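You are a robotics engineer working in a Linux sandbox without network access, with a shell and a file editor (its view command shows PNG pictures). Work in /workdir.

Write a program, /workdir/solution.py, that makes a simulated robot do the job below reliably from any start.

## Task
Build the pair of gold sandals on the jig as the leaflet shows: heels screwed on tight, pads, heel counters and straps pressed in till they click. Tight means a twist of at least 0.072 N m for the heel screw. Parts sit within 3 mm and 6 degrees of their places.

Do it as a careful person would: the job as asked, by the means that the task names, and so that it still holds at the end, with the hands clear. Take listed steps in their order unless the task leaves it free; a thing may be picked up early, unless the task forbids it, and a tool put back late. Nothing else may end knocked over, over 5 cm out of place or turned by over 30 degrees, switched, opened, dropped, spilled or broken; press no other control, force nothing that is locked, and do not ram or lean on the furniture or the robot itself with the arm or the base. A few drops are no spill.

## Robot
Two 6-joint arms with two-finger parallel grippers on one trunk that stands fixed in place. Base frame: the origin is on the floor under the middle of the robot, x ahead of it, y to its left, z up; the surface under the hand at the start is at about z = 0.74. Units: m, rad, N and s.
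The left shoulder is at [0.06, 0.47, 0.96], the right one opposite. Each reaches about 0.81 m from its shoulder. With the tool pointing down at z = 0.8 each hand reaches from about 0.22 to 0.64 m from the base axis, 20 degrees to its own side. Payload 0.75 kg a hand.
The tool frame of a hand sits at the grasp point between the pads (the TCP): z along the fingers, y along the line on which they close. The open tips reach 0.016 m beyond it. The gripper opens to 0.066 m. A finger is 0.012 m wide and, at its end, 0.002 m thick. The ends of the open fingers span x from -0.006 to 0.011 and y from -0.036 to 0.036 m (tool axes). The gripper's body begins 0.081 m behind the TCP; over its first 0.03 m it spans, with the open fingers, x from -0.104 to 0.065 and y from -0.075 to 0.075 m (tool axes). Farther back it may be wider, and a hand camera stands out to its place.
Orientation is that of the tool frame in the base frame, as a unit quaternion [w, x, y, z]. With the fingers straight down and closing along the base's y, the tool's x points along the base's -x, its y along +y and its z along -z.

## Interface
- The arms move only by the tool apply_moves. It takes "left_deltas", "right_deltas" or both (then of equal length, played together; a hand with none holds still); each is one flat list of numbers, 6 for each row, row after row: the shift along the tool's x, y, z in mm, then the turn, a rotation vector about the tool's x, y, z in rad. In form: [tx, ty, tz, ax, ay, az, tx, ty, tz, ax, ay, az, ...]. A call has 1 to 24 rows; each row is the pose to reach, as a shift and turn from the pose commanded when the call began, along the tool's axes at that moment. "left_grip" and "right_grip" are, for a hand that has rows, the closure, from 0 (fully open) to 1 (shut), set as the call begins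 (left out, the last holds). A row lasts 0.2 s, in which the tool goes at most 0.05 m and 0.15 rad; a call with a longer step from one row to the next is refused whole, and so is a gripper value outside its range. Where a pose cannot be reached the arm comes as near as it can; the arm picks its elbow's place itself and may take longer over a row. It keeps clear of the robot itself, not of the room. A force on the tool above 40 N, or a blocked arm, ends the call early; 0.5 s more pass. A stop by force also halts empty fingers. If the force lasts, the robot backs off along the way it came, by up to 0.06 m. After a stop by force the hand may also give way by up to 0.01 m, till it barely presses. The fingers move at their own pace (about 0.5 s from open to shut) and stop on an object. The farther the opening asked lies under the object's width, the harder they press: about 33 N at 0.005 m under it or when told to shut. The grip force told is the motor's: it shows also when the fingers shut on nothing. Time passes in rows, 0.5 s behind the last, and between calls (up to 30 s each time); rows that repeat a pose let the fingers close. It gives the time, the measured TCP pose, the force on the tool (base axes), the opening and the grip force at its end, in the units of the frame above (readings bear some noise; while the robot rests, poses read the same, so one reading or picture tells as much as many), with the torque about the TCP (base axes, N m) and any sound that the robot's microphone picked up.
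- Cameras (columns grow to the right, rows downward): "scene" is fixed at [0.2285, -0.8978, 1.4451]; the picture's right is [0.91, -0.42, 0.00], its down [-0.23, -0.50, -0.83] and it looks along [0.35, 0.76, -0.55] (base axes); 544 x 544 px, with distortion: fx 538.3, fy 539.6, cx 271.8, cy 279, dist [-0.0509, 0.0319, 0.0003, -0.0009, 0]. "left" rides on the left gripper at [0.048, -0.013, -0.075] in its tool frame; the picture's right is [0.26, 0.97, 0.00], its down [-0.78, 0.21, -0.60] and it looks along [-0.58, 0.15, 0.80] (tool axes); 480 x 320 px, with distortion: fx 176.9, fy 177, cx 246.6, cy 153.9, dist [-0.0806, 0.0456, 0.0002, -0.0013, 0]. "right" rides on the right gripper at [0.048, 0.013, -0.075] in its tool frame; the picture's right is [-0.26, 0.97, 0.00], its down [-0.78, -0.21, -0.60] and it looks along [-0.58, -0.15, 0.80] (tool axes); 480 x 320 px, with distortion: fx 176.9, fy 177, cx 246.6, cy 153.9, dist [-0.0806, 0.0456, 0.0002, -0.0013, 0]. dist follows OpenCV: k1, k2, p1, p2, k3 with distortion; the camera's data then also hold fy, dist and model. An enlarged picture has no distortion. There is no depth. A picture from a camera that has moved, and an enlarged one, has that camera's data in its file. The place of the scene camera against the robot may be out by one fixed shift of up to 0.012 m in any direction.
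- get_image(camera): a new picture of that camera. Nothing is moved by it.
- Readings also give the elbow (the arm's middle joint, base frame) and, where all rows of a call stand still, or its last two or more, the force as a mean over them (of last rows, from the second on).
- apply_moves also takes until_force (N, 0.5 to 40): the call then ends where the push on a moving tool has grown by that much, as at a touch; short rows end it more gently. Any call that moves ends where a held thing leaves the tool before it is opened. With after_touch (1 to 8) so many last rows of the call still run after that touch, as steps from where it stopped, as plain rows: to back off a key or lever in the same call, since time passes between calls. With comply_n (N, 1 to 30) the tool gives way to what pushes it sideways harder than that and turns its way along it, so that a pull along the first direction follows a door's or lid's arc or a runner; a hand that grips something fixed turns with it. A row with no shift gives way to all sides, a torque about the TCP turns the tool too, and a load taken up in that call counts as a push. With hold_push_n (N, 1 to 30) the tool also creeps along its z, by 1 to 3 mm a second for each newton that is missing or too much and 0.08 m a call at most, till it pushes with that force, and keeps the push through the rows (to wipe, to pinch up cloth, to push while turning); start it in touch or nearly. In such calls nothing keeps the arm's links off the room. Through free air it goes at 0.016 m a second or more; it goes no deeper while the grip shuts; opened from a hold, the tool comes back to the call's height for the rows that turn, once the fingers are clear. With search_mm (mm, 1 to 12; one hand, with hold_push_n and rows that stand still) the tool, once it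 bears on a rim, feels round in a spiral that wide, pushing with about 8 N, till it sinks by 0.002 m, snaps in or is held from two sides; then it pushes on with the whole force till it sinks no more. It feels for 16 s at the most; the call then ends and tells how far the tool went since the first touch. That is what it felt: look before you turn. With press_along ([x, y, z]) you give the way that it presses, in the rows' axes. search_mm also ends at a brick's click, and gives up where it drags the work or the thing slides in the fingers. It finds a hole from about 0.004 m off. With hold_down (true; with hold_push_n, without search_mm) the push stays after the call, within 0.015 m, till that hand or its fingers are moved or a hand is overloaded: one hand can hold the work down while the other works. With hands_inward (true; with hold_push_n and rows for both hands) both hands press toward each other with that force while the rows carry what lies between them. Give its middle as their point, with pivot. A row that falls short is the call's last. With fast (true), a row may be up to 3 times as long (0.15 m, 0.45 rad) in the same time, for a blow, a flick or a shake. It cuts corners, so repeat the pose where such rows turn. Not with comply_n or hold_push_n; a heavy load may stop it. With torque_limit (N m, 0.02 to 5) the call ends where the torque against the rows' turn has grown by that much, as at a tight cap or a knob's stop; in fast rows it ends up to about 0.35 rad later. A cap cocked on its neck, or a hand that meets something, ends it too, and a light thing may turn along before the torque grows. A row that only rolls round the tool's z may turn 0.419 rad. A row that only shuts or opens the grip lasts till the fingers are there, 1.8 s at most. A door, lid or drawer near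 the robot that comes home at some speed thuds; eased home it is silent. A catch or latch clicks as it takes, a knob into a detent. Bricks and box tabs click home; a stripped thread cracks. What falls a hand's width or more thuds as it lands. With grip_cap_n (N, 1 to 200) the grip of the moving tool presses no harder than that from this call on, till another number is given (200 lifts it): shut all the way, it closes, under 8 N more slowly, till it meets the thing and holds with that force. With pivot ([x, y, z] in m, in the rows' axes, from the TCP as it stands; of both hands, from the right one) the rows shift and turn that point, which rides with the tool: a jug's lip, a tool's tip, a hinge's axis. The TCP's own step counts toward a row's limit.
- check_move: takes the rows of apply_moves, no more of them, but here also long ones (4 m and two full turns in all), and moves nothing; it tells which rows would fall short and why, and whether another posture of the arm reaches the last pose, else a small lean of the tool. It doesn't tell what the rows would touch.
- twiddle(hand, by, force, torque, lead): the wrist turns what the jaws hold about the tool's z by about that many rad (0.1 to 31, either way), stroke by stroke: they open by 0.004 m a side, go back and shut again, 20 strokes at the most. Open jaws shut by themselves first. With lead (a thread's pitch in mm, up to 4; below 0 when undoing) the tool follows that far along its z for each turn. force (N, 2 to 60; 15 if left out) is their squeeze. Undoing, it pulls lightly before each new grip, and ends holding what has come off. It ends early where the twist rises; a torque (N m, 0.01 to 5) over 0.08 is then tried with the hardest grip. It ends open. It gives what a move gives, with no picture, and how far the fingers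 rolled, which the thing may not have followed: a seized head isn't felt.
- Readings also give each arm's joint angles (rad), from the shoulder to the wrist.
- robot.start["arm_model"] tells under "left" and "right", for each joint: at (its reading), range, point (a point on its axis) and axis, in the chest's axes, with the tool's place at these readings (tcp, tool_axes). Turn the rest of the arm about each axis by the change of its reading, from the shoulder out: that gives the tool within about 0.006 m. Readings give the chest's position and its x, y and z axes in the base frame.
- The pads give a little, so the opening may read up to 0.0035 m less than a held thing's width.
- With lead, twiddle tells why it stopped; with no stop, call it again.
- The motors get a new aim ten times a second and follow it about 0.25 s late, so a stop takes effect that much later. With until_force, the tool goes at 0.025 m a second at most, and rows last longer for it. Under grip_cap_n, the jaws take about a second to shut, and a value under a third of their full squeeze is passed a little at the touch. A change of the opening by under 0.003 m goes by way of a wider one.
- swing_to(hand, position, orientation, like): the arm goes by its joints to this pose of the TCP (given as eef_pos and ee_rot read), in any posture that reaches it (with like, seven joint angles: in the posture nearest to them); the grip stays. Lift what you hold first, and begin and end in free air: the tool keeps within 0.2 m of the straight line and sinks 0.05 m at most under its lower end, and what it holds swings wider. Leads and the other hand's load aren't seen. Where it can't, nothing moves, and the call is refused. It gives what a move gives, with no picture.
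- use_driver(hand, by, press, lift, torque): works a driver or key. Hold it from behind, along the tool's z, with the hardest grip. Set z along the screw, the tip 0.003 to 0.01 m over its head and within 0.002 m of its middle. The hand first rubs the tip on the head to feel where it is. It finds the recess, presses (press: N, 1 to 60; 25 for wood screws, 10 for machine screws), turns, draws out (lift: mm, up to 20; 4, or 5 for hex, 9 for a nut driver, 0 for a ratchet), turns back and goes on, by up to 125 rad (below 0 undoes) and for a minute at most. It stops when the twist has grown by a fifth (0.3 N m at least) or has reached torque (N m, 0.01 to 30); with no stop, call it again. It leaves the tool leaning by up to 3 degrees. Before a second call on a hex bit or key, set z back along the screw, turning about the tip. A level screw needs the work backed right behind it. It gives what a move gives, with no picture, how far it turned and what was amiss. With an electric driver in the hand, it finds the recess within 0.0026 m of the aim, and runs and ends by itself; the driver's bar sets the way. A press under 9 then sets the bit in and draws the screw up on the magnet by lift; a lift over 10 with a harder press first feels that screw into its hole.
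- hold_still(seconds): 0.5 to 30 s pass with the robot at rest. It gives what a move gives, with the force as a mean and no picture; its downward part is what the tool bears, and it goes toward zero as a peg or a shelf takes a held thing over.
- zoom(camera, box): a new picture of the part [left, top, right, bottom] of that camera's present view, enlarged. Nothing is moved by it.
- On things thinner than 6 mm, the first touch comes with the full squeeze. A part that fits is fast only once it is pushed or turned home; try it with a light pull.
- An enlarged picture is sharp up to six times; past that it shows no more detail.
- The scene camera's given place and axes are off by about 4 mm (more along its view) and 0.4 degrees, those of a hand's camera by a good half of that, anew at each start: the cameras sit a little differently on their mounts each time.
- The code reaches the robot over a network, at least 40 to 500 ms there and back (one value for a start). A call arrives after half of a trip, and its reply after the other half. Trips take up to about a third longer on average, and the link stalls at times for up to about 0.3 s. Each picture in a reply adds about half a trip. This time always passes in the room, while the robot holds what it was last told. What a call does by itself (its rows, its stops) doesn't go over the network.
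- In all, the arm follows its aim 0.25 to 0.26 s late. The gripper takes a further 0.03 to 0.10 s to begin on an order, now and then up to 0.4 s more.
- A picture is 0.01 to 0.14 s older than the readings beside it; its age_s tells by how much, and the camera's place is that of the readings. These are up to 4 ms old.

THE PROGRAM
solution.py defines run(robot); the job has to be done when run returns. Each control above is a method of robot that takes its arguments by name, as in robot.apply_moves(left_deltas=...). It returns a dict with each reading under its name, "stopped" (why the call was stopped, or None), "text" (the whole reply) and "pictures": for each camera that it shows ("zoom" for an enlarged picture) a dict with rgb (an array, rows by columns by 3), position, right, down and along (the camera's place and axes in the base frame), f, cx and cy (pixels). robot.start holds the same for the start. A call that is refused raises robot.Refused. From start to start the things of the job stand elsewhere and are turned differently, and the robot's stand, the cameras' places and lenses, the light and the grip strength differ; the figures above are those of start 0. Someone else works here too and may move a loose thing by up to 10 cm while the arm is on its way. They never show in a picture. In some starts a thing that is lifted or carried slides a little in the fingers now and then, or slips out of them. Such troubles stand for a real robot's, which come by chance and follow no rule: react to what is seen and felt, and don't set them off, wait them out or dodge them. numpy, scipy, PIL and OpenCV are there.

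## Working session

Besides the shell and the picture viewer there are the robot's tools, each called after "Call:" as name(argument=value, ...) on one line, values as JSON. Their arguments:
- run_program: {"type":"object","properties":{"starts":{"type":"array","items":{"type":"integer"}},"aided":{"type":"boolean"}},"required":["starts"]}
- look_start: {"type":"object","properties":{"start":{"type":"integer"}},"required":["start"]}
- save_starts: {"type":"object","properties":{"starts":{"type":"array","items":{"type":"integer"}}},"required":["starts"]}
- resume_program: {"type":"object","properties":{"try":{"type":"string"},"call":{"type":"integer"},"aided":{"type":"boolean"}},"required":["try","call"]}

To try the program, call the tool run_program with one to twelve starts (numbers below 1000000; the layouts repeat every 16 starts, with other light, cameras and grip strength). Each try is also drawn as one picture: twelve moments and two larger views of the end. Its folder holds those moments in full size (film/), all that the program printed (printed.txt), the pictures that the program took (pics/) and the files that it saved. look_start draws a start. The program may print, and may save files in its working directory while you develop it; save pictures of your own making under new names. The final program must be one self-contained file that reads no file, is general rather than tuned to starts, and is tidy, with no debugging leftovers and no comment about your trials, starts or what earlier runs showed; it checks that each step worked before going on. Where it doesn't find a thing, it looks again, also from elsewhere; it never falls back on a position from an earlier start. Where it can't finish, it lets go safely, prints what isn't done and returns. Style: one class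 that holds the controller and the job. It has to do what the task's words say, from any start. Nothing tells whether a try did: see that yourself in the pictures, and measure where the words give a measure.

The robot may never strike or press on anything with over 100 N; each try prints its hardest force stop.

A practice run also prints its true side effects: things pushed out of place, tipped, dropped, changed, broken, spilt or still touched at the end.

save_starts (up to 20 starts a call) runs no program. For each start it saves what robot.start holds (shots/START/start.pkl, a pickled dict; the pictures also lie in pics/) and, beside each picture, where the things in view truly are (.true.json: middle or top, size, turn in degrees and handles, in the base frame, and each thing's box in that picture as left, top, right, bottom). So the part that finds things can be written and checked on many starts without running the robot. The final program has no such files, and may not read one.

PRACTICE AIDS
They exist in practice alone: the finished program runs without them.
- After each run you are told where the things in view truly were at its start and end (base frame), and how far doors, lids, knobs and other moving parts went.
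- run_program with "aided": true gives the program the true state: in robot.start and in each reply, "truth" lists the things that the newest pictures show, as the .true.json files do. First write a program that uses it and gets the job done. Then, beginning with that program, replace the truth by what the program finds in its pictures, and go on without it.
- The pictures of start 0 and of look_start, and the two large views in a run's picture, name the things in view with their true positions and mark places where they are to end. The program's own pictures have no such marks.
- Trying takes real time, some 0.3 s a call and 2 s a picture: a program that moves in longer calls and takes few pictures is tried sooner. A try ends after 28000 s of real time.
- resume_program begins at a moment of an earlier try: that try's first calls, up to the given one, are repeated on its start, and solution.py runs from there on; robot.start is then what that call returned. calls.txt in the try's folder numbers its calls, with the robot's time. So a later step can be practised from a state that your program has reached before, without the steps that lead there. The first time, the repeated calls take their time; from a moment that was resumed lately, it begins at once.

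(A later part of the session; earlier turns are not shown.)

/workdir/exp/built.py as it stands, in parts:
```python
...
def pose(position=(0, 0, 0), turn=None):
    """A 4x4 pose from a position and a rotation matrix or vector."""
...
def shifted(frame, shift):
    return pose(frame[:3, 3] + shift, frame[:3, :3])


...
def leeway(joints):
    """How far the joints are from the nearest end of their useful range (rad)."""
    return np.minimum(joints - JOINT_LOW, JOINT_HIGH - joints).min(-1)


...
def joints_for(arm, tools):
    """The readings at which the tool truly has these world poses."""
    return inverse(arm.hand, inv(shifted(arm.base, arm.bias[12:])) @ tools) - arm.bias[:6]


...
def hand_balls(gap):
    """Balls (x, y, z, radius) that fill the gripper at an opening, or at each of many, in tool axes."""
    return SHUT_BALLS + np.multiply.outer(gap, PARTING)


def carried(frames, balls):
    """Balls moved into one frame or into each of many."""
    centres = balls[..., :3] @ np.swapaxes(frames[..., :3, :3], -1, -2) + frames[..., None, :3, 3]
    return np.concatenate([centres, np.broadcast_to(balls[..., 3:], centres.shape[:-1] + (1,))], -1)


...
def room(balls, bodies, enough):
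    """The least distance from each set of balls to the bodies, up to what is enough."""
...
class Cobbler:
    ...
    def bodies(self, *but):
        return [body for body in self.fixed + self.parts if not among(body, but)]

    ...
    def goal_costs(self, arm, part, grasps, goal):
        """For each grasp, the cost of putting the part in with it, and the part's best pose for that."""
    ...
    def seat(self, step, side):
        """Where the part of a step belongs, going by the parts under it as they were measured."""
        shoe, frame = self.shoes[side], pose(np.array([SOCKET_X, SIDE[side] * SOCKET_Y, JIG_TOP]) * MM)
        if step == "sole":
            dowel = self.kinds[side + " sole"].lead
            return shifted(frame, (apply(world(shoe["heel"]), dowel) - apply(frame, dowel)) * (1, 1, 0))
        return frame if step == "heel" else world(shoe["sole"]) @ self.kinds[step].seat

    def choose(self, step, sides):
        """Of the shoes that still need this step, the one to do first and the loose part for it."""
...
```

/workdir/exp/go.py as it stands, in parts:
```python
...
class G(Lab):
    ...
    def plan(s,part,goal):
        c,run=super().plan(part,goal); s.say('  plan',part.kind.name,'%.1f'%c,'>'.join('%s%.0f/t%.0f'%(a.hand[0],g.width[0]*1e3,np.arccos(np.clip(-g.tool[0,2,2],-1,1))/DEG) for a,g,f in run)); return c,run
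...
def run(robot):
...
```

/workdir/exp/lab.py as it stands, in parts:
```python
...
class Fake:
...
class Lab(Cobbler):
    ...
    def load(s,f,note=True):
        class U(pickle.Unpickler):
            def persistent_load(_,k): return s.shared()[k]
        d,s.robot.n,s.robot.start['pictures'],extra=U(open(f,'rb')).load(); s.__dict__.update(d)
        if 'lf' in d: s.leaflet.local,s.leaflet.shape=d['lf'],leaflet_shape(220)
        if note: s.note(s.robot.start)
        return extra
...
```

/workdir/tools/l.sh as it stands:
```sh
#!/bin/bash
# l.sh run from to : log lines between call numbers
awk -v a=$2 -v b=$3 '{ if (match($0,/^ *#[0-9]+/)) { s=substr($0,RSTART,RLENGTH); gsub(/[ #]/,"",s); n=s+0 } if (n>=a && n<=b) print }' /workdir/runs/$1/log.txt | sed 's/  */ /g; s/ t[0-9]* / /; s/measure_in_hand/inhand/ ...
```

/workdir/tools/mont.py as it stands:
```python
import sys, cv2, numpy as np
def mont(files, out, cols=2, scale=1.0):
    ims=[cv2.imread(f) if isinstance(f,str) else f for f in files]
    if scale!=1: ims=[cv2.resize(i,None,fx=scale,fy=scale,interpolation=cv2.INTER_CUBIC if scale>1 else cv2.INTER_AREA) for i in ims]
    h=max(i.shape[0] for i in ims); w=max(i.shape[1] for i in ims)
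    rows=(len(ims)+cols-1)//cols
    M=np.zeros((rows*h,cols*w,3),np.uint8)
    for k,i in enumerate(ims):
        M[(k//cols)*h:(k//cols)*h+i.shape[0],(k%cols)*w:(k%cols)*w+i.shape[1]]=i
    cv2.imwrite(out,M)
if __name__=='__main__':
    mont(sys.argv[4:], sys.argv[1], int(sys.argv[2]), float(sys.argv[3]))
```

```bash
cd /workdir && python tools/mont.py tmp/a.png 1 1 runs/058_start35/v/410_*.jpg runs/058_start34/v/410_*.jpg runs/058_start40/v/417_*.jpg; grep -h "sits screw" runs/058_start*/log.txt | cut -c1-150
```

```text
#420 t683   sits screw right [ 0.3 -1.2  5.6  1.2 -0.3  0. ] False ([-76, -54, 69], -8.0, 0)
#703 t1053   sits screw right [ 0.5 -1.4 -0.7  1.3 -0.5  0. ] False ([-77, -55, 64], -66.0, 0)
#798 t1206   sits screw left [-0.6  0.2  7.2  0.1 -2.1 -0. ] False ([-76, 55, 69], -170.0, 0)
#1147 t1638   sits screw left [-0.1  0.  -0.1 -0.4 -0.5  0. ] False ([-77, 56, 64], 107.0, 0)
#420 t579   sits screw right [-0.6  1.3  6.8 -1.5  0.3 -0. ] False ([-76, -55, 69], -50.0, 0)
#735 t909   sits screw right [-0.  -0.3 -0.5 -0.6 -0.2  0. ] False ([-76, -55, 64], -106.0, 0)
#776 t970   sits screw left [-0.5  0.9  6.9 -0.3 -1.4 -0. ] False ([-76, 56, 69], 111.0, 0)
#1095 t1303   sits screw left [-0.1  0.3 -0.4  0.5 -1.3  0. ] False ([-76, 55, 64], 22.0, 0)
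#429 t673   sits screw left [-0.3  0.7  4.6  0.5  0.2  0. ] False ([-76, 54, 69], 2.0, 0)
#914 t1277   sits screw left [ 0.1 -1.6  0.4  1.8  2.5  0. ] False ([-80, 52, 66], -73.0, 5)
#455 t768   sits screw right [-1.5  2.4  6.5  3.6 -0.9  0. ] False ([-76, -55, 69], 47.0, 0)
#494 t837   sits screw left [-1.3  0.7  7.   0.5  1.5  0. ] False ([-75, 55, 69], 42.0, 0)
#786 t1230   sits screw left [ 0.  -1.2 -0.7  1.7  0.9 -0. ] False ([-77, 55, 64], 5.0, 0)
#588 t837   sits screw left [-0.7  0.7  6.8 -3.2 -4.  -0.1] False ([-75, 55, 69], 147.0, 0)
#889 t1167   sits screw left [ 0.7 -0.3  0.  -1.6 -2.8  0. ] False ([-77, 55, 64], 71.0, 0)
#927 t1224   sits screw right [-0.5 -0.5  6.7  0.3 -2.6  0. ] False ([-76, -55, 69], 179.0, 0)
#1286 t1610   sits screw right [ 0.5 -0.3 -0.3 -0.3 -2.1 -0. ] False ([-77, -54, 64], 97.0, 0)
#576 t910   sits screw left [-0.2  0.6  6.9  2.3 -1.3 -0. ] False ([-76, 55, 69], -177.0, 0)
#867 t1231   sits screw left [ 0.2  0.3 -0.7  2.9 -1.2  0. ] False ([-76, 55, 64], 138.0, 0)
#975 t1437   sits screw left [ 0.5  0.3  4.6  1.  -0.6  0. ] False ([-75, 55, 69], -75.0, 0)
#1238 t1715   sits screw left [ 0.3 -1.  -0.5  1.4 -0.7  0. ] False ([-77, 55, 64], -118.0, 0)
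#519 t820   sits screw left [-1.1  0.9  6.9  1.  -1.5  0. ] False ([-76, 55, 69], 158.0, 0)
#854 t1199   sits screw left [ 0.1  0.7 -0.2  0.5 -0.9 -0. ] False ([-76, 55, 64], 86.0, 0)
#901 t1260   sits screw right [-0.9 -1.9  6.9  1.4  3.3 -0. ] False ([-76, -54, 69], 125.0, 0)
#1220 t1621   sits screw right [ 0.6  0.  -0.9  1.8  2.9 -0.1] False ([-76, -55, 64], 36.0, 0)
#803 t1265   sits screw right [ 0.1  0.8  7.6  1.2  0.9 -0. ] False ([-75, -55, 69], -166.0, 0)
#1102 t1623   sits screw right [-0.3 -0.4 -0.4  1.4  0.8 -0. ] False ([-76, -55, 64], 152.0, 0)
#630 t1005   sits screw right [-1.9  2.   6.7  3.2 -0.5  0. ] False ([-76, -55, 69], 149.0, 0)
#952 t1366   sits screw right [ 0.5  0.1 -0.4  2.3 -0.5 -0. ] False ([-75, -55, 64], 90.0, 0)
#994 t1433   sits screw left [ 0.3 -0.1  7.7 -1.4  0.2 -0. ] False ([-76, 55, 69], 73.0, 0)
#1310 t1798   sits screw left [-0.4  0.3 -0.5 -0.1 -0.2  0. ] False ([-75, 55, 64], -1.0, 0)
#433 t619   sits screw left [-0.1  0.4  4.4 -0.4  0.5 -0. ] False ([-76, 55, 69], -136.0, 0)
#754 t968   sits screw left [ 0.1 -0.7 -0.5  0.5  0.   0. ] False ([-77, 55, 64], 161.0, 0)
#851 t1103   sits screw right [ 1.1  0.8  3.2 -0.4  0.7 -0. ] False ([-83, -54, 75], -112.0, 2)
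#1196 t1477   sits screw right [ 0.5  0.5 -0.4 -0.2  0.5 -0. ] False ([-79, -62, 71], -168.0, 0)
```

View /workdir/tmp/a.png

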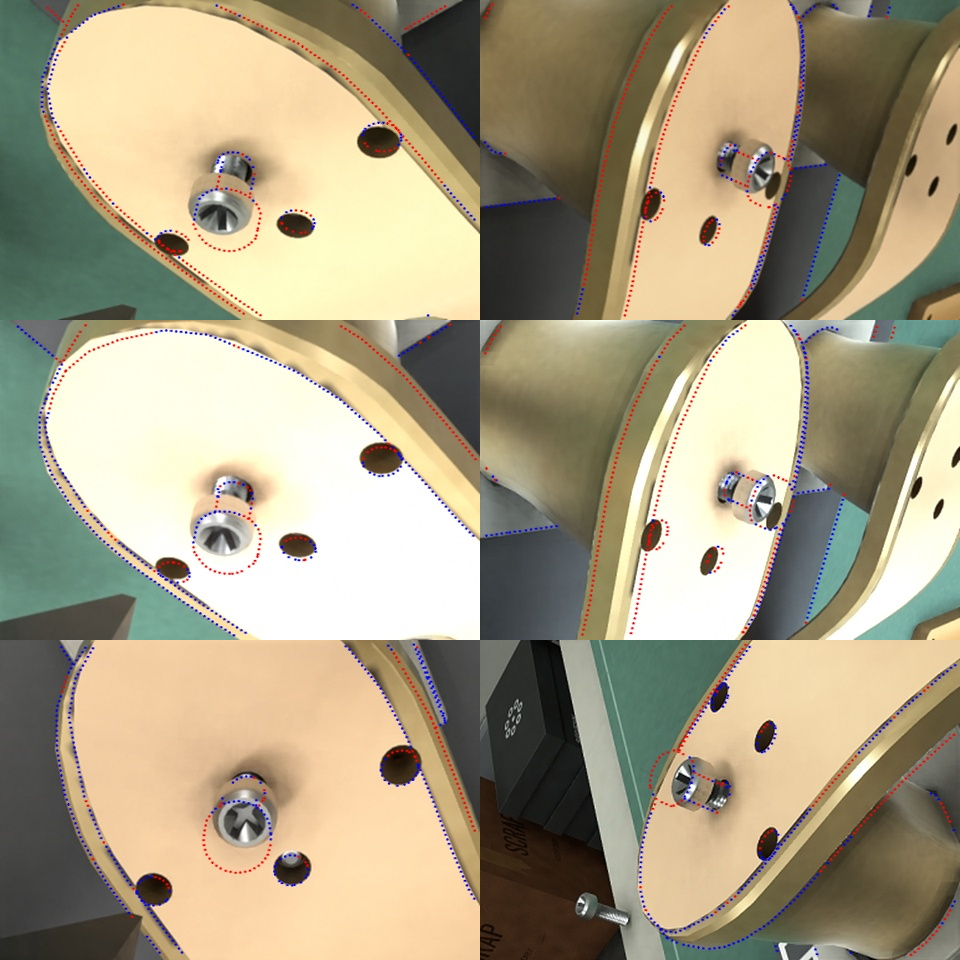

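```bash
cd /workdir && tools/l.sh 058_start32 440 500 190; echo ...; tools/l.sh 058_start32 780 815 220
```

```text
#450 creep 18 (-0.4 0.8 13.3|1)(-0.3 0.9 13.1|0)(-0.2 0.9 13.0|1)(0.1 1.2 12.9|1)(0.2 1.2 12.8|1)(-0.1 1.3 10.9|2)(0.1 1.1 11.0|2)(0.2 1.1 8.9|1)(0.2 0.9 6.5|1)
#455 meas gauge 2 0.67 [-1.9 2.1 -0. 3.3 -1. 0.7]
#455 sits screw right [-1.5 2.4 6.5 3.6 -0.9 0. ] False ([-76, -55, 69], 47.0, 0)
Mishap: the screw does not sit right
#455 MISHAP ['advance', 'advance', 'insert', 'check']
#455 STEP screw ['left', 'right']
#455 plan screw 0.1 l9/t11
#455 plan screw 0.1 r9/t0
#455 plan screw 0.1 l9/t11
#457 meas close_in 1 0.61 [0.2 -0.7 -0.1 1.8 -0.3 -0.1]
#462 pinch left screw gap 8.2 of 9.0 30.0 [0.7 -0.3 -0.4]
#465 meas inhand 1 0.83 [0.3 -0.1 0.4 -3. -0.2 -1.9]
#468 meas inhand 1 0.82 [0.1 -0.3 -0.4 0.4 -0.6 -0.2]
#472 meas gauge 2 0.89 [-0.2 0.6 0.3 0.1 0.2 -0.6]
#489 creep 16 (-1.4 -1.1 14.7|5)(-0.5 -1.0 14.7|1)(1.0 0.3 13.8|2)(1.3 1.8 11.7|3)(1.2 1.9 11.3|3)(0.5 1.3 10.6|0)(0.4 1.3 10.4|1)(0.2 1.7 8.7|0)(-0.2 1.9 6.9|1)
#494 meas gauge 2 0.72 [-1.5 -0.4 0.2 0.3 1.3 0.1]
#494 sits screw left [-1.3 0.7 7. 0.5 1.5 0. ] False ([-75, 55, 69], 42.0, 0)
#494 STEP screw ['left', 'right']
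...
#781 meas find_head 2 0.88 [0. 0. -0.5 0. -0. -0. ]
 alike 0.98
#786 meas gauge 2 0.81 [-0.1 -0.2 -0.2 0.1 -0.1 0. ]
#786 sits screw left [0. -1.2 -0.7 1.7 0.9 -0. ] False ([-77, 55, 64], 5.0, 0)
#786 STEP screw ['right']
#786 plan screw 0.1 r9/t0
#788 meas close_in 1 0.62 [0.2 -1. -0. -0. -0. -0.1]
#793 pinch right screw gap 7.7 of 9.0 30.0 [-0.9 -0.6 -0.3]
#796 meas inhand 1 0.49 [0. 0. 0. 0. 0. 0.]
#801 meas inhand 3 0.35 [0. 0. 0. 0. 0. 0.]
 #803 apply_moves: stopped in row 6 (right hand): the force on the tool passed its limit at 52 N (the readings are from after the stop); the commanded pose is now the measured one
Mishap: stopped in row 6 (right hand): the force on the tool passed its limit at 52 N (the readings are from after the stop); the commanded pose is now the measured one
#803 MISHAP ['advance', 'advance', 'fetch', 'pick', 'inhand', 'put_down', 'glide', 'follow', 'send', 'play']
#805 STEP screw ['right']
#807 meas inhand 1 0.80 [-0.8 -1.4 -0.6 11.3 -5.8 1.2]
#812 meas gauge 2 0.47 [0. 0. 0. 0. 0. 0.]
Mishap: the screw is not seen where it should be
#812 MISHAP ['advance', 'advance', 'insert', 'gauge', 'gauge']
#813 meas inhand 1 0.66 [0.1 -0.2 -0.6 2.4 -1.7 -1. ]
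```

```bash
cd /workdir && tools/l.sh 058_start31 429 960 170 | grep -v creep | grep -v "meas find_head" | head -70
```

```text
#429 meas gauge 2 0.86 [-0.4 0.9 -2.8 0.3 0.2 0.3]
#429 sits screw left [-0.3 0.7 4.6 0.5 0.2 0. ] False ([-76, 54, 69], 2.0, 0)
#429 STEP screw ['left', 'right']
 off -0.3 -0.8
 4.4 0.050 8.2 ([-78, 53, 70], 115.0, 4) (-90.0, 4)
 off 0.8 0.1
 8.8 0.002 7.8 ([-79, 54, 69], -133.0, 3) (-91.0, 3)
 off 0.3 1.7
 13.2 0.056 8.1 ([-79, 53, 68], -27.0, 4) (-92.0, 4)
 off 0.3 0.3
 17.6 0.078 7.6 ([-78, 55, 68], 89.0, 2) (-92.0, 2)
 off -0.3 -0.1
 22.0 -0.026 7.9 ([-78, 56, 67], -163.0, 2) (-94.0, 2)
 off 0.2 1.2
 26.4 0.054 8.1 ([-78, 56, 66], -54.0, 2) (-96.0, 2)
 off 0.3 0.6
 30.8 0.039 7.9 ([-78, 56, 66], 58.0, 2) (-97.0, 2)
 off -0.8 -0.2
 35.2 0.003 7.6 ([-78, 56, 65], 166.0, 2) (-97.0, 2)
 off -0.3 1.2
 39.5 0.055 7.2 ([-78, 56, 65], -67.0, 2) (-99.0, 3)
 off -2.0 0.3
 40.4 0.118 7.5 ([-78, 55, 65], -70.0, 3) (-100.0, 3)
 alike 0.07
 off -0.6 0.3
 41.2 0.052 7.4 ([-79, 53, 65], -71.0, 4) (-101.0, 4)
 alike 0.22
 off 0.1 -2.1
 42.1 0.088 7.5 ([-79, 54, 65], -72.0, 3) (-102.0, 3)
 alike 0.95
 off 0.8 -0.3
 42.9 0.085 7.5 ([-79, 53, 66], -73.0, 5) (-103.0, 5)
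 alike 0.39
 off -0.5 1.0
 43.8 0.082 7.8 ([-79, 54, 65], -73.0, 3) (-103.0, 3)
 alike 0.61
 off 1.6 -3.7
 43.8 -0.006 18.4 ([-78, 56, 65], -73.0, 2) (-103.0, 2)
 off 1.4 -3.1
 43.8 0.016 19.0 ([-78, 57, 65], -73.0, 2) (-103.0, 2)
 off 1.8 -4.2
 43.8 0.036 18.6 ([-79, 56, 65], -73.0, 2) (-102.0, 2)
 off 1.4 -2.0
 44.6 0.068 7.4 ([-79, 53, 65], -73.0, 4) (-102.0, 4)
 alike 0.40
 off 0.5 -1.0
 45.5 0.053 7.4 ([-80, 53, 66], -74.0, 5) (-103.0, 5)
 alike 0.46
 off 0.7 -3.2
 45.5 0.023 18.6 ([-79, 54, 65], -73.0, 3) (-103.0, 3)
 off 1.1 -2.6
 46.3 0.083 7.4 ([-80, 52, 66], -73.0, 6) (-103.0, 6)
 alike 0.96
#914 meas gauge 2 0.61 [-0.1 -0.8 0.4 0.7 -0.1 0. ]
#914 sits screw left [0.1 -1.6 0.4 1.8 2.5 0. ] False ([-80, 52, 66], -73.0, 5)
#914 STEP screw ['right']
#914 plan screw 0.1 r9/t11
#916 meas close_in 1 0.83 [0.3 -1.1 -0.2 0.3 -0.7 -0.1]
#925 pinch right screw gap 7.9 of 9.0 33.1 [0.6 -0.7 0.6]
#928 meas inhand 1 0.79 [-0.6 1.3 -0.7 -2.1 -2.6 1.6]
#930 meas inhand 1 0.85 [0. 0.2 -0.1 0. 0.1 0.2]
#934 meas gauge 2 0.87 [0.2 0.7 1. 0.2 -0.3 3.7]
#954 meas gauge 2 0.48 [0. 0. 0. 0. 0. 0.]
Mishap: the screw is not seen where it should be
#954 MISHAP ['advance', 'advance', 'insert', 'check', 'gauge', 'gauge']
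```

```bash
cd /workdir && cat > exp/strokes.py <<'E'
import sys,re,glob
for f in sys.argv[1:]:
    o=[];off=''
    for l in open('/workdir/runs/%s/log.txt'%f):
        m=re.match(r'\s+([\d.]+) (\S+) ([\d.]+) \(\[(.*)\], (\S+), (\d+)\) \((\S+), (\d+)\)',l)
        if m: o.append('%.0f%s%s'%(float(m[7])+90,"'"*int(m[6]),'' if 6<float(m[3])<11 else 'X')); last=m
        elif l.strip().startswith('alike'): o.append('<%s>'%l.split()[1][1:])
        elif 'stopped' in l and l.startswith('   #'): o.append('STOP')
        elif 'STEP' in l and o:
            if len(o)>3: print(f[-2:],last[4].split(', ')[1],last[1],' '.join(o))
            o=[]
E
python exp/strokes.py $(cd runs; ls -d 058_*); grep -n "def heel_shape" -A16 src/c_models.py; grep -n "def jig_shape" -A22 src/c_models.py; sed -n 1,22p src/c_models.py
```

```text
28 -55 41.2 -1' 0' 0' 1' 3'' 3' 2'' 3' 2' 2 <.97> 2 <.96>
28 56 42.1 -1 0' -1X -1' -1' -2 -2 -1 -2' -3 -3' <.63> -3' <.77> -3 <.99>
30 -56 41.2 0 -1' -1 1' 1 1 3 2 1 2' <.98> 2' <.99>
30 55 41.2 1' 2 2' 2 1 1 1 -1 0 -1 <.71> -1' <.93>
31 52 46.3 0'''' -1''' -2'''' -2'' -4'' -6'' -7'' -7'' -9'' -10''' <.07> -11'''' <.22> -12''' <.95> -13''''' <.39> -13''' <.61> -13''X -13''X -12''X -12'''' <.40> -13''''' <.46> -13'''X -13'''''' <.96>
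32 55 41.2 1 1 1' 0 0 0' 2' 2 2 2' <.98> 2 <.98>
33 56 42.1 -1' -3 -3 -3 -3 -3 -3' -2 -1 -1 <.70> -1 <.97> -1 <.98>
33 -54 42.1 1' 1' 0' 0' 2' 0' 2' 1' 0'' 0 <.65> 0 <.89> 0 <.98>
34 53 41.2 0' -1 0 -2 -1 -3 -3' -1 -1 -1' <.99> -1'' <.99>
37 55 41.2 1'' 1'' 2' 1' 1'' 1'' 1' 0' 2 3 <.97> 2 <.96>
39 55 41.2 -1' -1 -1 -1 -3 -2 -2 -2 -3 -3' <.92> -3 <.99>
39 -55 41.2 2' 0' 1' 1 1 1' 1 1 1 1' <.73> 1 <.91>
40 -56 41.2 -4 -2 -2 -1 1 2 2 1 0 0' <.96> 0 <.98>
41 -56 41.2 -1' 0 0 0 1 0 1 1 1 1 <.84> 1' <.89>
41 54 41.2 2' 1' 1 1 -1' -2 0 -1 -3 -3' <.74> -3' <.97>
43 55 41.2 0'' 0'' 0' 1'' 1' 1'' 1' 1''' 0 0 <.99> 0 <.99>
43 -62 39.5 -9 -17' -16' -15 -15' -15'' -13''' -12''' -14''' STOP
43 -62 41.2 -14''''''''X -14 <.97> -14' <.98>
81:def heel_shape():
82-    angle = np.linspace(0.558, 2 * math.pi - 0.558, 30)
83-    spokes = np.c_[np.cos(angle), np.sin(angle)]
84-    profile = ((18, 0), (18, 4.1), (17.75, 11), (18.4, 18), (20.35, 25), (21.85, 32), (22.95, 39),
85-               (24, HEEL_TOP))
86-    body = loft([level(spokes * r, z) for r, z in profile], [WOOD] + [GOLD] * 6, (TAN, TAN), 50)
87-    dowel = turned(14, 0, [(2.45, HEEL_TOP), (2.45, 48.4), (1.45, 50)], STEEL, 12, 70)
88-    return mesh(body, dowel, hole(0, 0, HEEL_TOP, 2.6))
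89-
90-
91-def screw_shape():
92-    profile = [(1.7, -15), (2.4, -14), (2.4, 0), (4.5, 0), (4.5, 2.8), (3.6, 4)]
93-    return mesh(turned(0, 0, profile, STEEL, 16, 70))
94-
95-
96-def pad_shape():
97-    return mesh(turned(0, 0, [(14.5, 0), (14.5, 5.4)], WHITE, 32))
34:def jig_shape():
35-    rings = [level(rounded(15, 0, 270 - 2 * inset, 216 - 2 * inset, 2.5 - inset, 3), z)
36-             for inset, z in ((0, MAT_TOP), (0, 15), (0.6, 16.4), (2, JIG_TOP))]
37-    pieces = [loft(rings, JIG, crease=80)]
38-    spokes = circle(0, 0, 1, 32)
39-    square = spokes / np.abs(spokes).max(1)[:, None] * 26.8
40-    pocket = np.minimum(spokes * 18.65, (16.1, np.inf))
41-    for side in (1, -1):
42-        middle = (SOCKET_X, side * SOCKET_Y)
43-        rings = [level(square + middle, JIG_TOP), level(square + middle, SOCKET_TOP),
44-                 level(pocket + middle, SOCKET_TOP), level(pocket + middle, JIG_TOP)]
45-        pieces.append(loft(rings, [ANY, WHITE, ANY], (None, None)))
46-        pieces += [turned(70, side * y, [(3.3, JIG_TOP), (3.3, 21.6), (2.6, 23.4), (1.3, 24.5)],
47-                          WHITE, 12, 80) for y in (14.2, 95.8)]
48-    return mesh(*pieces)
49-
50-
51-def sole_profile():
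52-    """The sole's inner edge, outer edge and underside along its length, from the screw hole."""
53-    length = np.array([0, 1, 4, 10, 20, 35, 50, 65, 80, 95, 110, 125, 140, 155, 170, 185, 200, 215,
54-                       228, 236, 239.3, 240])
55-    inner = [-1.2, -6.3, -14.1, -20, -24.8, -26.8, -26.35, -25.2, -20.3, -18.25, -23.2, -31.1, -35.75,
56-             -37, -35.7, -34.15, -30.8, -26.1, -23.3, -17.8, -14, -12]
from b_mesh import *  # DEV


# ---------------------------------------------------------------- the kit's shapes (mm)
# The world frame lies on the table under the middle of the board: x towards the toes, z up.

MAT_TOP, JIG_TOP, SOCKET_TOP = 9.0, 17.0, 22.8
SOCKET_X, SOCKET_Y = -76.0, 55.0
HEEL_TOP, SEAT_TOP, TOE_TOP = 45.0, 53.0, 8.0
SOLE_HOLES = {"screw": (0, 0), "dowel": (14, 0), "counter": (7, 20.5), "wide": (124, 30.5),
              "bow": (168, 24.5)}


def table_shape():
    """The bench, with the wall behind it and the space that belongs to the next work place."""
    return mesh(box((-200, -570, -30), (500, 1500, 0), TABLE), box((480, -570, 0), (500, 1500, 800), ANY),
                box((290, 555, 0), (480, 1500, 130), ANY))


def board_shape():
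    pieces = [slab(rounded(0, 0, 339.4, 839.2, 0, 1), 0, MAT_TOP, BROWN, MAT)]
    holders = [(-30, 375, 18, 67, -30, 24.5)]
```

```bash
cd /workdir && cat exp/trk.py exp/lg.py; ls runs/058_start31/pics | sed -n 300,306p; ls runs/058_start31/ck*; sed -n 429,475p runs/058_start31/calls.txt | cut -c1-70 | grep -v apply_moves
```

```text
# trk.py RUN ck from to hand [x y z]: believed tip, aims and joint errors per call
from lab import *
R,ck,n0,n1,h=sys.argv[1:6]; L=pickle.load(open(f'/workdir/runs/{R}/log.pkl','rb'))
s=Lab(Fake(int(R.split('start')[1])%16)); s.load(f'/workdir/runs/{R}/ck_{ck}.pkl',False); a=s.arms[h]; ref=np.array(list(map(float,sys.argv[6:9])) or [0,0,0])
T=forward(h,a.aim); np.set_printoptions(precision=1,linewidth=200,suppress=True)
for n,k,arg,r in L:
    if n>int(ck) and k=='swing_to' and arg['hand']==h: T=forward(h,np.delete(arg['like'],2))
    if n>int(ck) and h+'_deltas' in arg:
        d=np.array(arg[h+'_deltas'][-6:]); T=T@pose(d[:3]*MM,d[3:]); q=read_joints(h,r); aim=inverse(h,T); W=tool_at(a,q)
        if int(n0)<=n<=int(n1): print(n,len(arg[h+'_deltas'])//6,'j3 %.3f j6 %.1f'%(aim[2],aim[5]),((aim-q)*1e3).round().astype(int)[:5],apply(W,SPINDLE)*1e3-ref,'ln %.1f g%.1f'%(np.arccos(-W[2,2])/DEG,r[h+'_finger_gap']*1e3),r[h+'_contact_force'])
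import sys,pickle,numpy as np
np.set_printoptions(precision=3,suppress=True,linewidth=200)
L=pickle.load(open('/workdir/runs/%s/log.pkl'%sys.argv[1],'rb'))
for n,k,a,r in L:
    if int(sys.argv[2])<=n<=int(sys.argv[3]):
        h=a.get('hand') or ('left' if 'left_deltas' in a else 'right'); d=np.reshape(a.get(h+'_deltas',[0]*6),(-1,6))
        print(n,h[0],len(d),d[-1,:3].round(1).tolist(),d[-1,3:].round(3).tolist(),'g',a.get(h+'_grip'),'q',np.delete(r[h+'_joint angles'],2).tolist(),'z',r[h+'_eef_pos'][2],'F',r[h+'_contact_force'],'gap',r[h+'_finger_gap'])
114_zoom.png
1150_zoom.json
1150_zoom.png
1151_zoom.json
1151_zoom.png
1152_zoom.json
1152_zoom.png
runs/058_start31/ck_1283.pkl
runs/058_start31/ck_1485.pkl
runs/058_start31/ck_1690.pkl
runs/058_start31/ck_180.pkl
runs/058_start31/ck_1897.pkl
runs/058_start31/ck_2104.pkl
runs/058_start31/ck_2310.pkl
runs/058_start31/ck_240.pkl
runs/058_start31/ck_2515.pkl
runs/058_start31/ck_279.pkl
runs/058_start31/ck_341.pkl
runs/058_start31/ck_388.pkl
runs/058_start31/ck_429.pkl
runs/058_start31/ck_914.pkl
runs/058_start31/ck_954.pkl
429 673.9 s zoom
435 692.1 s zoom
436 692.6 s zoom
437 693.2 s zoom
458 721.6 s zoom
459 722.0 s zoom
460 722.5 s zoom
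```

```bash
cd /workdir/exp && python trk.py 058_start31 429 432 490 right -76 55 70 | cut -c1-120; cd ..; python tools/mont.py tmp/a.png 1 1 runs/058_start31/v/436_*.jpg runs/058_start31/v/459_*.jpg
```

```text
432 5 j3 0.655 j6 -1.7 [  0 -30 -10  -1   4] [ 0.4  0.8 21.3] ln 8.2 g18.4 [9.0, 11.1, 0.8]
433 8 j3 0.686 j6 -1.7 [  0 -31  -5   9  -6] [ 0.5 -1.3  9.1] ln 7.9 g18.4 [-6.3, -8.2, -1.9]
438 3 j3 0.688 j6 -1.7 [  1 -13  -5   2  -5] [-0.7 -1.8  7.8] ln 7.6 g18.4 [-10.5, -12.5, 0.1]
439 1 j3 0.690 j6 -1.7 [  0 -12  -2   6  -6] [ 0.4 -0.7  8. ] ln 8.0 g18.4 [-1.9, -1.5, 1.4]
440 1 j3 0.693 j6 -1.7 [ -2 -10   0   4  -8] [-0.6  0.2  8. ] ln 8.0 g18.4 [-2.8, -3.7, 1.7]
441 1 j3 0.696 j6 -1.7 [ -3 -10  -4   5  -1] [ 0.1 -0.1  5.2] ln 8.1 g18.4 [3.5, 4.6, 1.6]
442 1 j3 0.697 j6 -1.7 [ -4 -10  -4   6   1] [0.2 0.  4.3] ln 8.1 g18.4 [4.6, 4.0, 1.1]
443 1 j3 0.699 j6 -1.7 [ -3 -10 -14   5   8] [-0.4 -1.8  0.8] ln 7.8 g18.4 [3.4, 5.5, 1.7]
444 1 j3 0.699 j6 -1.7 [ -3  -9 -15   5   7] [-0.4 -1.9  0.4] ln 7.8 g18.4 [3.0, 3.2, 2.0]
445 1 j3 0.699 j6 -1.7 [ -3  -8 -16   5   5] [-0.4 -2.   0.2] ln 7.8 g18.4 [-6.8, -9.4, 0.6]
446 1 j3 0.698 j6 -1.7 [ -2  -6 -15   5   4] [-0.3 -1.9  0.2] ln 7.8 g18.4 [-6.2, -7.9, -0.1]
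447 1 j3 0.698 j6 -1.7 [ -2  -5 -15   5   2] [-0.2 -1.9  0.1] ln 7.8 g18.4 [-5.0, -6.3, 0.1]
448 1 j3 0.698 j6 -1.7 [ -2  -5 -14   5  -1] [-0.2 -1.9 -0.2] ln 7.8 g18.4 [-6.3, -7.5, 0.6]
449 1 j3 0.698 j6 -1.7 [ -2  -4 -14   5  -2] [-0.1 -1.8 -0.1] ln 7.8 g18.4 [-6.6, -8.0, 1.4]
450 1 j3 0.698 j6 -1.7 [ -1  -2 -14   4  -4] [-0.  -1.8 -0.3] ln 7.8 g18.4 [-5.9, -6.7, 1.7]
451 3 j3 0.712 j6 -1.7 [  1 -10  -4   5   9] [-0.  -2.  -0.6] ln 7.8 g17.8 [11.0, 12.1, 9.1]
452 5 j3 0.712 j6 -1.7 [  0  -7 -11   5  13] [-0.8 -1.9 -0.9] ln 7.9 g7.8 [10.3, 11.6, 8.8]
453 3 j3 0.719 j6 -1.7 [2 3 4 0 0] [-2.  -3.5 -0.2] ln 7.2 g7.9 [-0.5, -0.5, 6.0]
454 11 j3 0.719 j6 2.7 [ 4  3  2  3 -4] [-2.1 -4.9 -0.8] ln 6.8 g8.2 [2.0, 0.9, 6.1]
455 3 j3 0.711 j6 2.7 [  0 -30  -8  -1   1] [-3.3 -3.9 -0.6] ln 6.9 g17.8 [1.9, 1.2, -0.1]
456 7 j3 0.696 j6 2.7 [  1 -25  -4   1  -5] [ 0.2 -0.3 13.1] ln 8.3 g17.9 [1.8, 2.3, -0.6]
457 11 j3 0.696 j6 -1.7 [  1 -26  -8  -1   4] [ 0.7 -0.2 11.5] ln 8.5 g17.9 [6.5, 7.5, 0.6]
461 3 j3 0.697 j6 -1.7 [  0 -26 -12   7  -3] [-2.  -0.6 10.2] ln 8.0 g17.9 [-7.2, -7.6, -1.6]
462 3 j3 0.709 j6 -1.7 [  2 -13  -3   0  -1] [-2.2 -0.8  8.5] ln 7.9 g17.9 [-1.7, -2.1, -0.2]
463 1 j3 0.705 j6 -1.7 [ 1 -7 -7  3 -5] [-2.4 -1.   8.4] ln 7.9 g17.9 [-4.2, -6.2, 0.2]
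464 1 j3 0.701 j6 -1.7 [  0  -5 -21   6  10] [-1.9 -0.1  3.8] ln 8.2 g17.9 [3.5, 4.9, 0.9]
465 1 j3 0.696 j6 -1.7 [ -2  -3 -23   3   6] [-3.3  0.3  4. ] ln 8.0 g17.9 [-10.4, -10.8, -0.7]
466 1 j3 0.691 j6 -1.7 [ -2  -6 -16   1   1] [-2.3  0.9  4.2] ln 8.0 g17.9 [-11.3, -12.0, -0.4]
467 1 j3 0.691 j6 -1.7 [ -2  -6 -16  -1   1] [-2.   0.6  4. ] ln 8.0 g17.9 [-9.2, -11.2, -0.2]
468 1 j3 0.691 j6 -1.7 [ -2  -6 -15  -3   0] [-1.5  0.5  4.2] ln 8.0 g17.9 [-8.5, -10.3, 0.3]
469 1 j3 0.692 j6 -1.7 [ -1  -8 -11   2  -2] [-0.1 -0.5  3.3] ln 8.0 g17.9 [-7.2, -9.5, 1.2]
470 1 j3 0.693 j6 -1.7 [ 0 -9 -8  4 -3] [ 0.  -0.4  3.3] ln 8.0 g17.9 [-8.5, -8.5, 0.9]
471 1 j3 0.695 j6 -1.7 [  0 -10  -6   7  -3] [ 0.  -0.3  3.3] ln 8.0 g17.9 [-6.8, -8.7, 0.4]
472 1 j3 0.698 j6 -1.7 [  1 -11  -3   1  -2] [-1.3  1.3  3.2] ln 8.1 g17.9 [-3.6, -3.4, 0.9]
473 1 j3 0.700 j6 -1.7 [  1 -13  -6  -3   4] [-1.6  1.1  0.8] ln 8.1 g17.9 [5.3, 6.4, 3.1]
474 1 j3 0.701 j6 -1.7 [  1 -11 -10  -4   6] [-1.7  0.8  0.3] ln 8.1 g18.0 [5.2, 8.0, 7.9]
475 1 j3 0.702 j6 -1.7 [  1 -10 -10  -5   5] [-1.8  0.9  0.3] ln 8.1 g17.7 [1.4, 2.6, 5.0]
476 1 j3 0.702 j6 -1.7 [-2 -9 -9  3  6] [-1.7  1.1 -0.1] ln 8.1 g18.0 [6.7, 7.9, 9.2]
477 1 j3 0.703 j6 -1.7 [ -3  -7 -12   4   7] [-1.7  1.  -0. ] ln 8.2 g18.0 [2.9, 4.0, 8.1]
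478 1 j3 0.703 j6 -1.7 [ -2  -5 -13   4   1] [-2.3 -0.1  0. ] ln 7.9 g17.6 [-9.3, -10.9, 2.0]
479 1 j3 0.703 j6 -1.7 [ -3  -4 -11   4  -2] [-2.3 -0.1  0. ] ln 7.8 g17.6 [-5.0, -5.5, 2.3]
480 1 j3 0.703 j6 -1.7 [-3 -7 -3  3 -7] [-2.   0.7  0. ] ln 7.9 g17.7 [-10.8, -11.8, 1.4]
481 3 j3 0.711 j6 -1.7 [  0 -13   4   6  -1] [-2.4 -1.  -0.2] ln 7.5 g17.6 [0.1, 0.1, 5.2]
482 5 j3 0.711 j6 -1.7 [  0 -13   4   6  -2] [-2.7 -1.  -0.2] ln 7.4 g8.0 [3.3, 2.6, 5.3]
483 3 j3 0.718 j6 -1.7 [ 0 -3 13  5 -1] [-3.1 -1.3 -0.4] ln 7.3 g7.7 [6.3, 6.7, 12.7]
484 11 j3 0.718 j6 2.7 [ 4  3 -1  5  3] [-2.5 -3.5 -1. ] ln 7.1 g7.8 [6.3, 5.2, 10.0]
485 3 j3 0.713 j6 2.7 [ -1 -29 -10   2   2] [-3.8 -2.6 -0.8] ln 7.1 g17.5 [-1.8, -0.9, 0.4]
486 7 j3 0.698 j6 2.7 [  0 -26  -5   2   1] [-1.2  1.8 12.2] ln 8.5 g17.5 [6.9, 8.7, 0.6]
487 11 j3 0.698 j6 -1.7 [  0 -25 -19   2  10] [-1.7 -0.3  8.3] ln 8.2 g17.5 [2.6, 3.2, -1.3]
```

View /workdir/tmp/a.png

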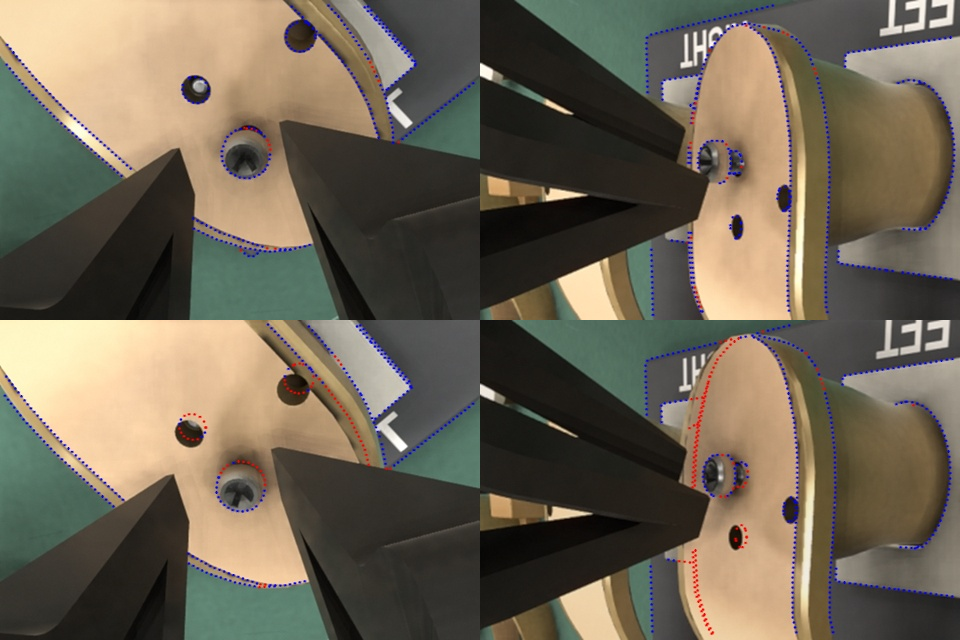

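```bash
cd /workdir && grep -h "examine" runs/058_start37/log.txt | grep screw | cut -c1-120; tools/l.sh 058_start37 425 452 170; echo ...;  tools/l.sh 058_start37 915 945 170; echo ...; tools/l.sh 058_start37 1238 1252 170; echo; tools/l.sh 058_start33 1545 1640 170; echo; tools/l.sh 058_start34 867 880 150; grep -h "examine" runs/058_start34/log.txt | grep screw | cut -c1-120; wc -l tmp/drops1.txt; grep inf tmp/drops1.txt
```

```text
#187 t259  examine [ 40. 397.  19.] ('screw', array([ 39., 397.,  24.]), 'up 1.00')
#193 t270  examine [ 70. 405.  19.] ('screw', array([ 71., 405.,  23.]), 'up 1.00')
#898 t1298  examine [-117.  160.   19.] ('screw', array([-113.,  158.,   13.]), 'up 0.23')
#932 t1371  examine [ 36. 343.  15.] ('screw', array([ 43., 340.,  13.]), 'up 0.16')
#1244 t1732  examine [ 38. 344.  12.] ('screw', array([ 42., 340.,  13.]), 'up 0.16')
#1251 t1749  examine [ 38. 343.  12.] ('screw', array([ 43., 340.,  13.]), 'up 0.17')
#1296 t1809  examine [ 38. 344.  19.] ('screw', array([ 42., 340.,  13.]), 'up 0.16')
#1303 t1823  examine [ 38. 343.  12.] ('screw', array([ 42., 340.,  13.]), 'up 0.16')
#425 meas close_in 1 0.91 [1.3 -0.1 -0.3 -0.1 -0.6 0.2]
#431 pinch left screw gap 7.9 of 9.0 24.4 [-0. -0.3 -0.1]
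#434 meas inhand 1 0.86 [0.8 -0.5 -0.2 -2.5 1.9 10.7]
#434 plan screw inf 
Mishap: no way to bring the screw to its place
#440 MISHAP ['advance', 'advance', 'fetch']
#447 examine [-123. 160. 19.] None
...
#917 pinch left screw gap 7.9 of 9.0 23.8 [0.1 1.9 -2.5]
#920 meas inhand 1 0.73 [-0. -0.7 0.1 -3.1 2. -4.3]
#920 plan screw inf 
Mishap: no way to bring the screw to its place
#925 MISHAP ['advance', 'advance', 'fetch']
#932 examine [36. 343. 15.] ('screw', ([43., 340., 13.]), 'up 0.16')
#932 STEP screw ['left', 'right']
#932 plan screw 0.8 l9/t34
#932 plan screw inf 
#932 plan screw inf 
#932 plan screw 4.2 l9/t56
#932 plan screw 0.8 l9/t34
#935 meas close_in 1 0.90 [-0.7 1.4 0.1 -0.1 0. -0.1]
#941 pinch left screw gap 7.9 of 9.0 23.4 [0.5 -0.3 0.4]
#944 meas inhand 1 0.89 [0. 0.8 -0.1 -2.1 -0.7 -0.2]
...
#1238 meas gauge 2 0.89 [-0.1 -0.1 -0.1 -0. 0.1 -0. ]
#1238 sits screw left [0.3 -1. -0.5 1.4 -0.7 0. ] False ([-77, 55, 64], -118.0, 0)
#1238 STEP screw ['right']
#1238 plan screw inf 
Mishap: no way to bring the screw to its place
#1238 MISHAP ['advance', 'advance', 'fetch']
#1244 examine [38. 344. 12.] ('screw', ([42., 340., 13.]), 'up 0.16')
#1244 STEP screw ['right']
#1244 plan screw inf 
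Mishap: no way to bring the screw to its place
#1244 MISHAP ['advance', 'advance', 'fetch']
#1251 examine [38. 343. 12.] ('screw', ([43., 340., 13.]), 'up 0.17')
#1251 STEP screw ['right']
#1251 plan screw inf 
Mishap: no way to bring the screw to its place
#1251 MISHAP ['advance', 'advance', 'fetch']

 #1546 apply_moves: heard: snap
#1546 creep 20 (-0.4 -0.5 4.7|2)(-0.1 -0.6 4.3|2)(0.4 -0.7 3.0|3)(0.0 -0.8 2.3|1)(0.2 -0.9 1.5|2)(-0.3 -0.6 0.8|2)(-0.2 -0.8 0.6|4)(-0.2 -0.9 0.5|6)(0.3 -0.5 -0.4|7)
#1547 push 3.5 [-0.1 0.2 -0. ] [-2.7, -0.4, 6.7]
#1550 STEP wide ['right']
#1550 plan wide 0.3 r22/t11
#1552 meas close_in 1 0.91 [-0.5 0.2 -0. -0. 0.2 -0.2]
#1558 pinch right wide gap 21.2 of 22.1 32.5 [-0. -0.3 -0.4]
#1561 meas inhand 1 0.94 [0.3 0.7 -0.4 -0. -0. 0. ]
 #1563 apply_moves: stopped in row 17 (right hand): the held thing left the tool; the commanded pose is now the measured one
Mishap: stopped in row 17 (right hand): the held thing left the tool; the commanded pose is now the measured one
#1563 MISHAP ['advance', 'advance', 'insert', 'approach', 'travel', 'follow', 'send', 'play']
#1571 examine [46. -57. 29.] None
#1602 examine [46. -14. 37.] None

#867 meas gauge 2 0.86 [-0.1 -0.1 -0.1 -0.1 -0. 0. ]
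#867 sits screw left [0.2 0.3 -0.7 2.9 -1.2 0. ] False ([-76, 55, 64], 138.0, 0)
#867 STEP screw ['right']
#867 plan screw inf 
Mishap: no way to bring the screw to its place
#867 MISHAP ['advance', 'advance', 'fetch']
#873 examine [74. -101. 15.] None
#173 t245  examine [-57. 522.  10.] ('screw', array([-58., 521.,  14.]), 'up 1.00')
#189 t281  examine [168. 270.  19.] ('screw', array([168., 267.,  24.]), 'up 1.00')
#537 t841  examine [  68. -110.   19.] ('screw', array([ 71., -97.,  18.]), 'up 0.57')
280 tmp/drops1.txt
sole 5 left [94. 47. 38.] [ 0.3 -0.   0.9] inf 0 pick inf
screw 15 left [  8. 236.  13.] [ 1.  -0.2  0.1] inf 0 pick 0.6
screw 6 left [-0. 23. 21.] [-1.  -0.2  0.1] inf 0 pick inf
sole 0 left [78.  8. 28.] [-0.2  0.  -1. ] inf 0 pick inf
sole 15 left [71. 45. 28.] [-0.2  0.  -1. ] inf 0 pick inf
pad 3 right [-108. -177.   23.] [0.5 0.9 0. ] inf 0 pick inf
screw 6 right [-147.  333.   13.] [0.5 0.8 0.1] inf 0 pick 0.7
pad 6 right [ -19. -312.   23.] [1.  0.1 0. ] inf 0 pick inf
bow 15 left [-138.  284.   16.] [-1.   0.   0.2] inf 0 pick 0.1
screw 7 left [-97. 322.  13.] [-0.2 -1.   0.1] inf 0 pick inf
sole 3 left [118.  61.  28.] [-0.2  0.  -1. ] inf 0 pick inf
screw 4 left [-146.   79.   13.] [1.  0.2 0.1] inf 0 pick 0.6
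screw 14 right [136. 145.  13.] [-0.2 -1.   0.1] inf 0 pick 1.0
screw 5 right [ 80. 319.  13.] [-0.5  0.8  0.1] inf 0 pick 1.2
bow 15 left [ 85. 372.  35.] [-0.2  0.9 -0.2] inf 0 pick 0.1
bow 15 left [ 91. 313.  16.] [1.  0.  0.2] inf 0 pick 0.2
screw 7 left [-35.  15.  21.] [ 1.  -0.2  0.1] inf 0 pick 0.7
heel 5 left [ 95. 129.  29.] [ 0.8 -0.6  0.1] inf 0 pick inf
pad 11 right [-46.  -6.  31.] [0.1 1.  0. ] inf 0 pick inf
screw 5 right [-62. 238.  13.] [0.2 1.  0.1] inf 0 pick 1.5
screw 11 right [-14.  26.  21.] [ 0.5 -0.8  0.1] inf 0 pick inf
screw 1 right [140.  56.  21.] [ 1.  -0.2  0.1] inf 0 pick inf
screw 11 right [ 87. 279.  13.] [0.2 1.  0.1] inf 0 pick 0.6
sole 5 left [116.   2.  38.] [ 0.3 -0.   0.9] inf 0 pick inf
screw 2 left [-62.  12.  21.] [1.  0.2 0.1] inf 0 pick inf
heel 3 right [134.  22.  39.] [-0.7  0.7  0.1] inf 0 pick inf
bow 15 left [-143.  206.   16.] [-1.   0.   0.2] inf 0 pick 0.0
screw 14 right [ 50. 174.  13.] [-0.5 -0.8  0.1] inf 0 pick 0.6
```

```bash
cd /workdir && tools/l.sh 058_start37 420 425 170; ls runs/058_start37/ck*; cd exp; cat > t.py <<'E'
from go import *
s=G(Fake(5)); s.load('/workdir/runs/058_start37/ck_423.pkl',False); s.robot.last['clock']=0
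side,part=s.choose('screw',['left','right']); goal=s.seat('screw',side); c,run=s.plan(part,goal); a,g,_=run[0]
print(side,g.tool[0]*[1,1,1,1e3],g.opening)
G_=part.kind.grasps
cost,fr=s.goal_costs(a,part,G_,goal); ok=cost<np.inf; print(ok.sum())
t=np.arccos(-G_.tool[:,2,2])/DEG
seen=set()
for k in np.flatnonzero(ok):
    T=shifted(fr[k],8*MM*EZ)@G_.tool[k]; key=(round(t[k]),round(G_.tool[k,2,3]*1e3,1),round(G_.tool[k,2,0],1))
    if key in seen: continue
    seen.add(key)
    print(key,'%.1f'%cost[k],[np.round(leeway(joints_for(a,x)),2) for x in (T,T@pose(-.04*EZ),pose(.02*EZ)@T)],joints_for(a,T).round(2).tolist(),'room %.1f'%(1e3*room(carried(T,hand_balls(G_.opening[k]))*(1,1,1,1.15),s.bodies(part),.01)))
E
python t.py
```

```text
#422 meas gauge 4 0.92 [-0.5 -0.3 -1.9 -0.3 0.2 0.1]
#422 sits sole right [0.5 -0. 0.2 -0.2 0. 0.3] False ([16, -54, 43], -90.0, 0)
#422 STEP screw ['left', 'right']
#422 plan screw 0.8 l9/t34
#422 plan screw 4.1 l9/t56
#422 plan screw 0.8 l9/t34
#422 plan screw 4.1 l9/t56
#422 plan screw 4.1 l9/t56
#425 meas close_in 1 0.91 [1.3 -0.1 -0.3 -0.1 -0.6 0.2]
runs/058_start37/ck_1238.pkl
runs/058_start37/ck_1244.pkl
runs/058_start37/ck_1251.pkl
runs/058_start37/ck_1296.pkl
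runs/058_start37/ck_1303.pkl
runs/058_start37/ck_193.pkl
runs/058_start37/ck_269.pkl
runs/058_start37/ck_317.pkl
runs/058_start37/ck_377.pkl
runs/058_start37/ck_422.pkl
runs/058_start37/ck_440.pkl
runs/058_start37/ck_782.pkl
runs/058_start37/ck_898.pkl
runs/058_start37/ck_925.pkl
runs/058_start37/ck_932.pkl
runs/058_start37/ck_975.pklTraceback (most recent call last):
  File "/workdir/exp/t.py", line 2, in <module>
    s=G(Fake(5)); s.load('/workdir/runs/058_start37/ck_423.pkl',False); s.robot.last['clock']=0
                  ~~~~~~^^^^^^^^^^^^^^^^^^^^^^^^^^^^^^^^^^^^^^^^^^^^^^
  File "/workdir/exp/lab.py", line 41, in load
    d,s.robot.n,s.robot.start['pictures'],extra=U(open(f,'rb')).load(); s.__dict__.update(d)
                                                  ~~~~^^^^^^^^
FileNotFoundError: [Errno 2] No such file or directory: '/workdir/runs/058_start37/ck_423.pkl'
```

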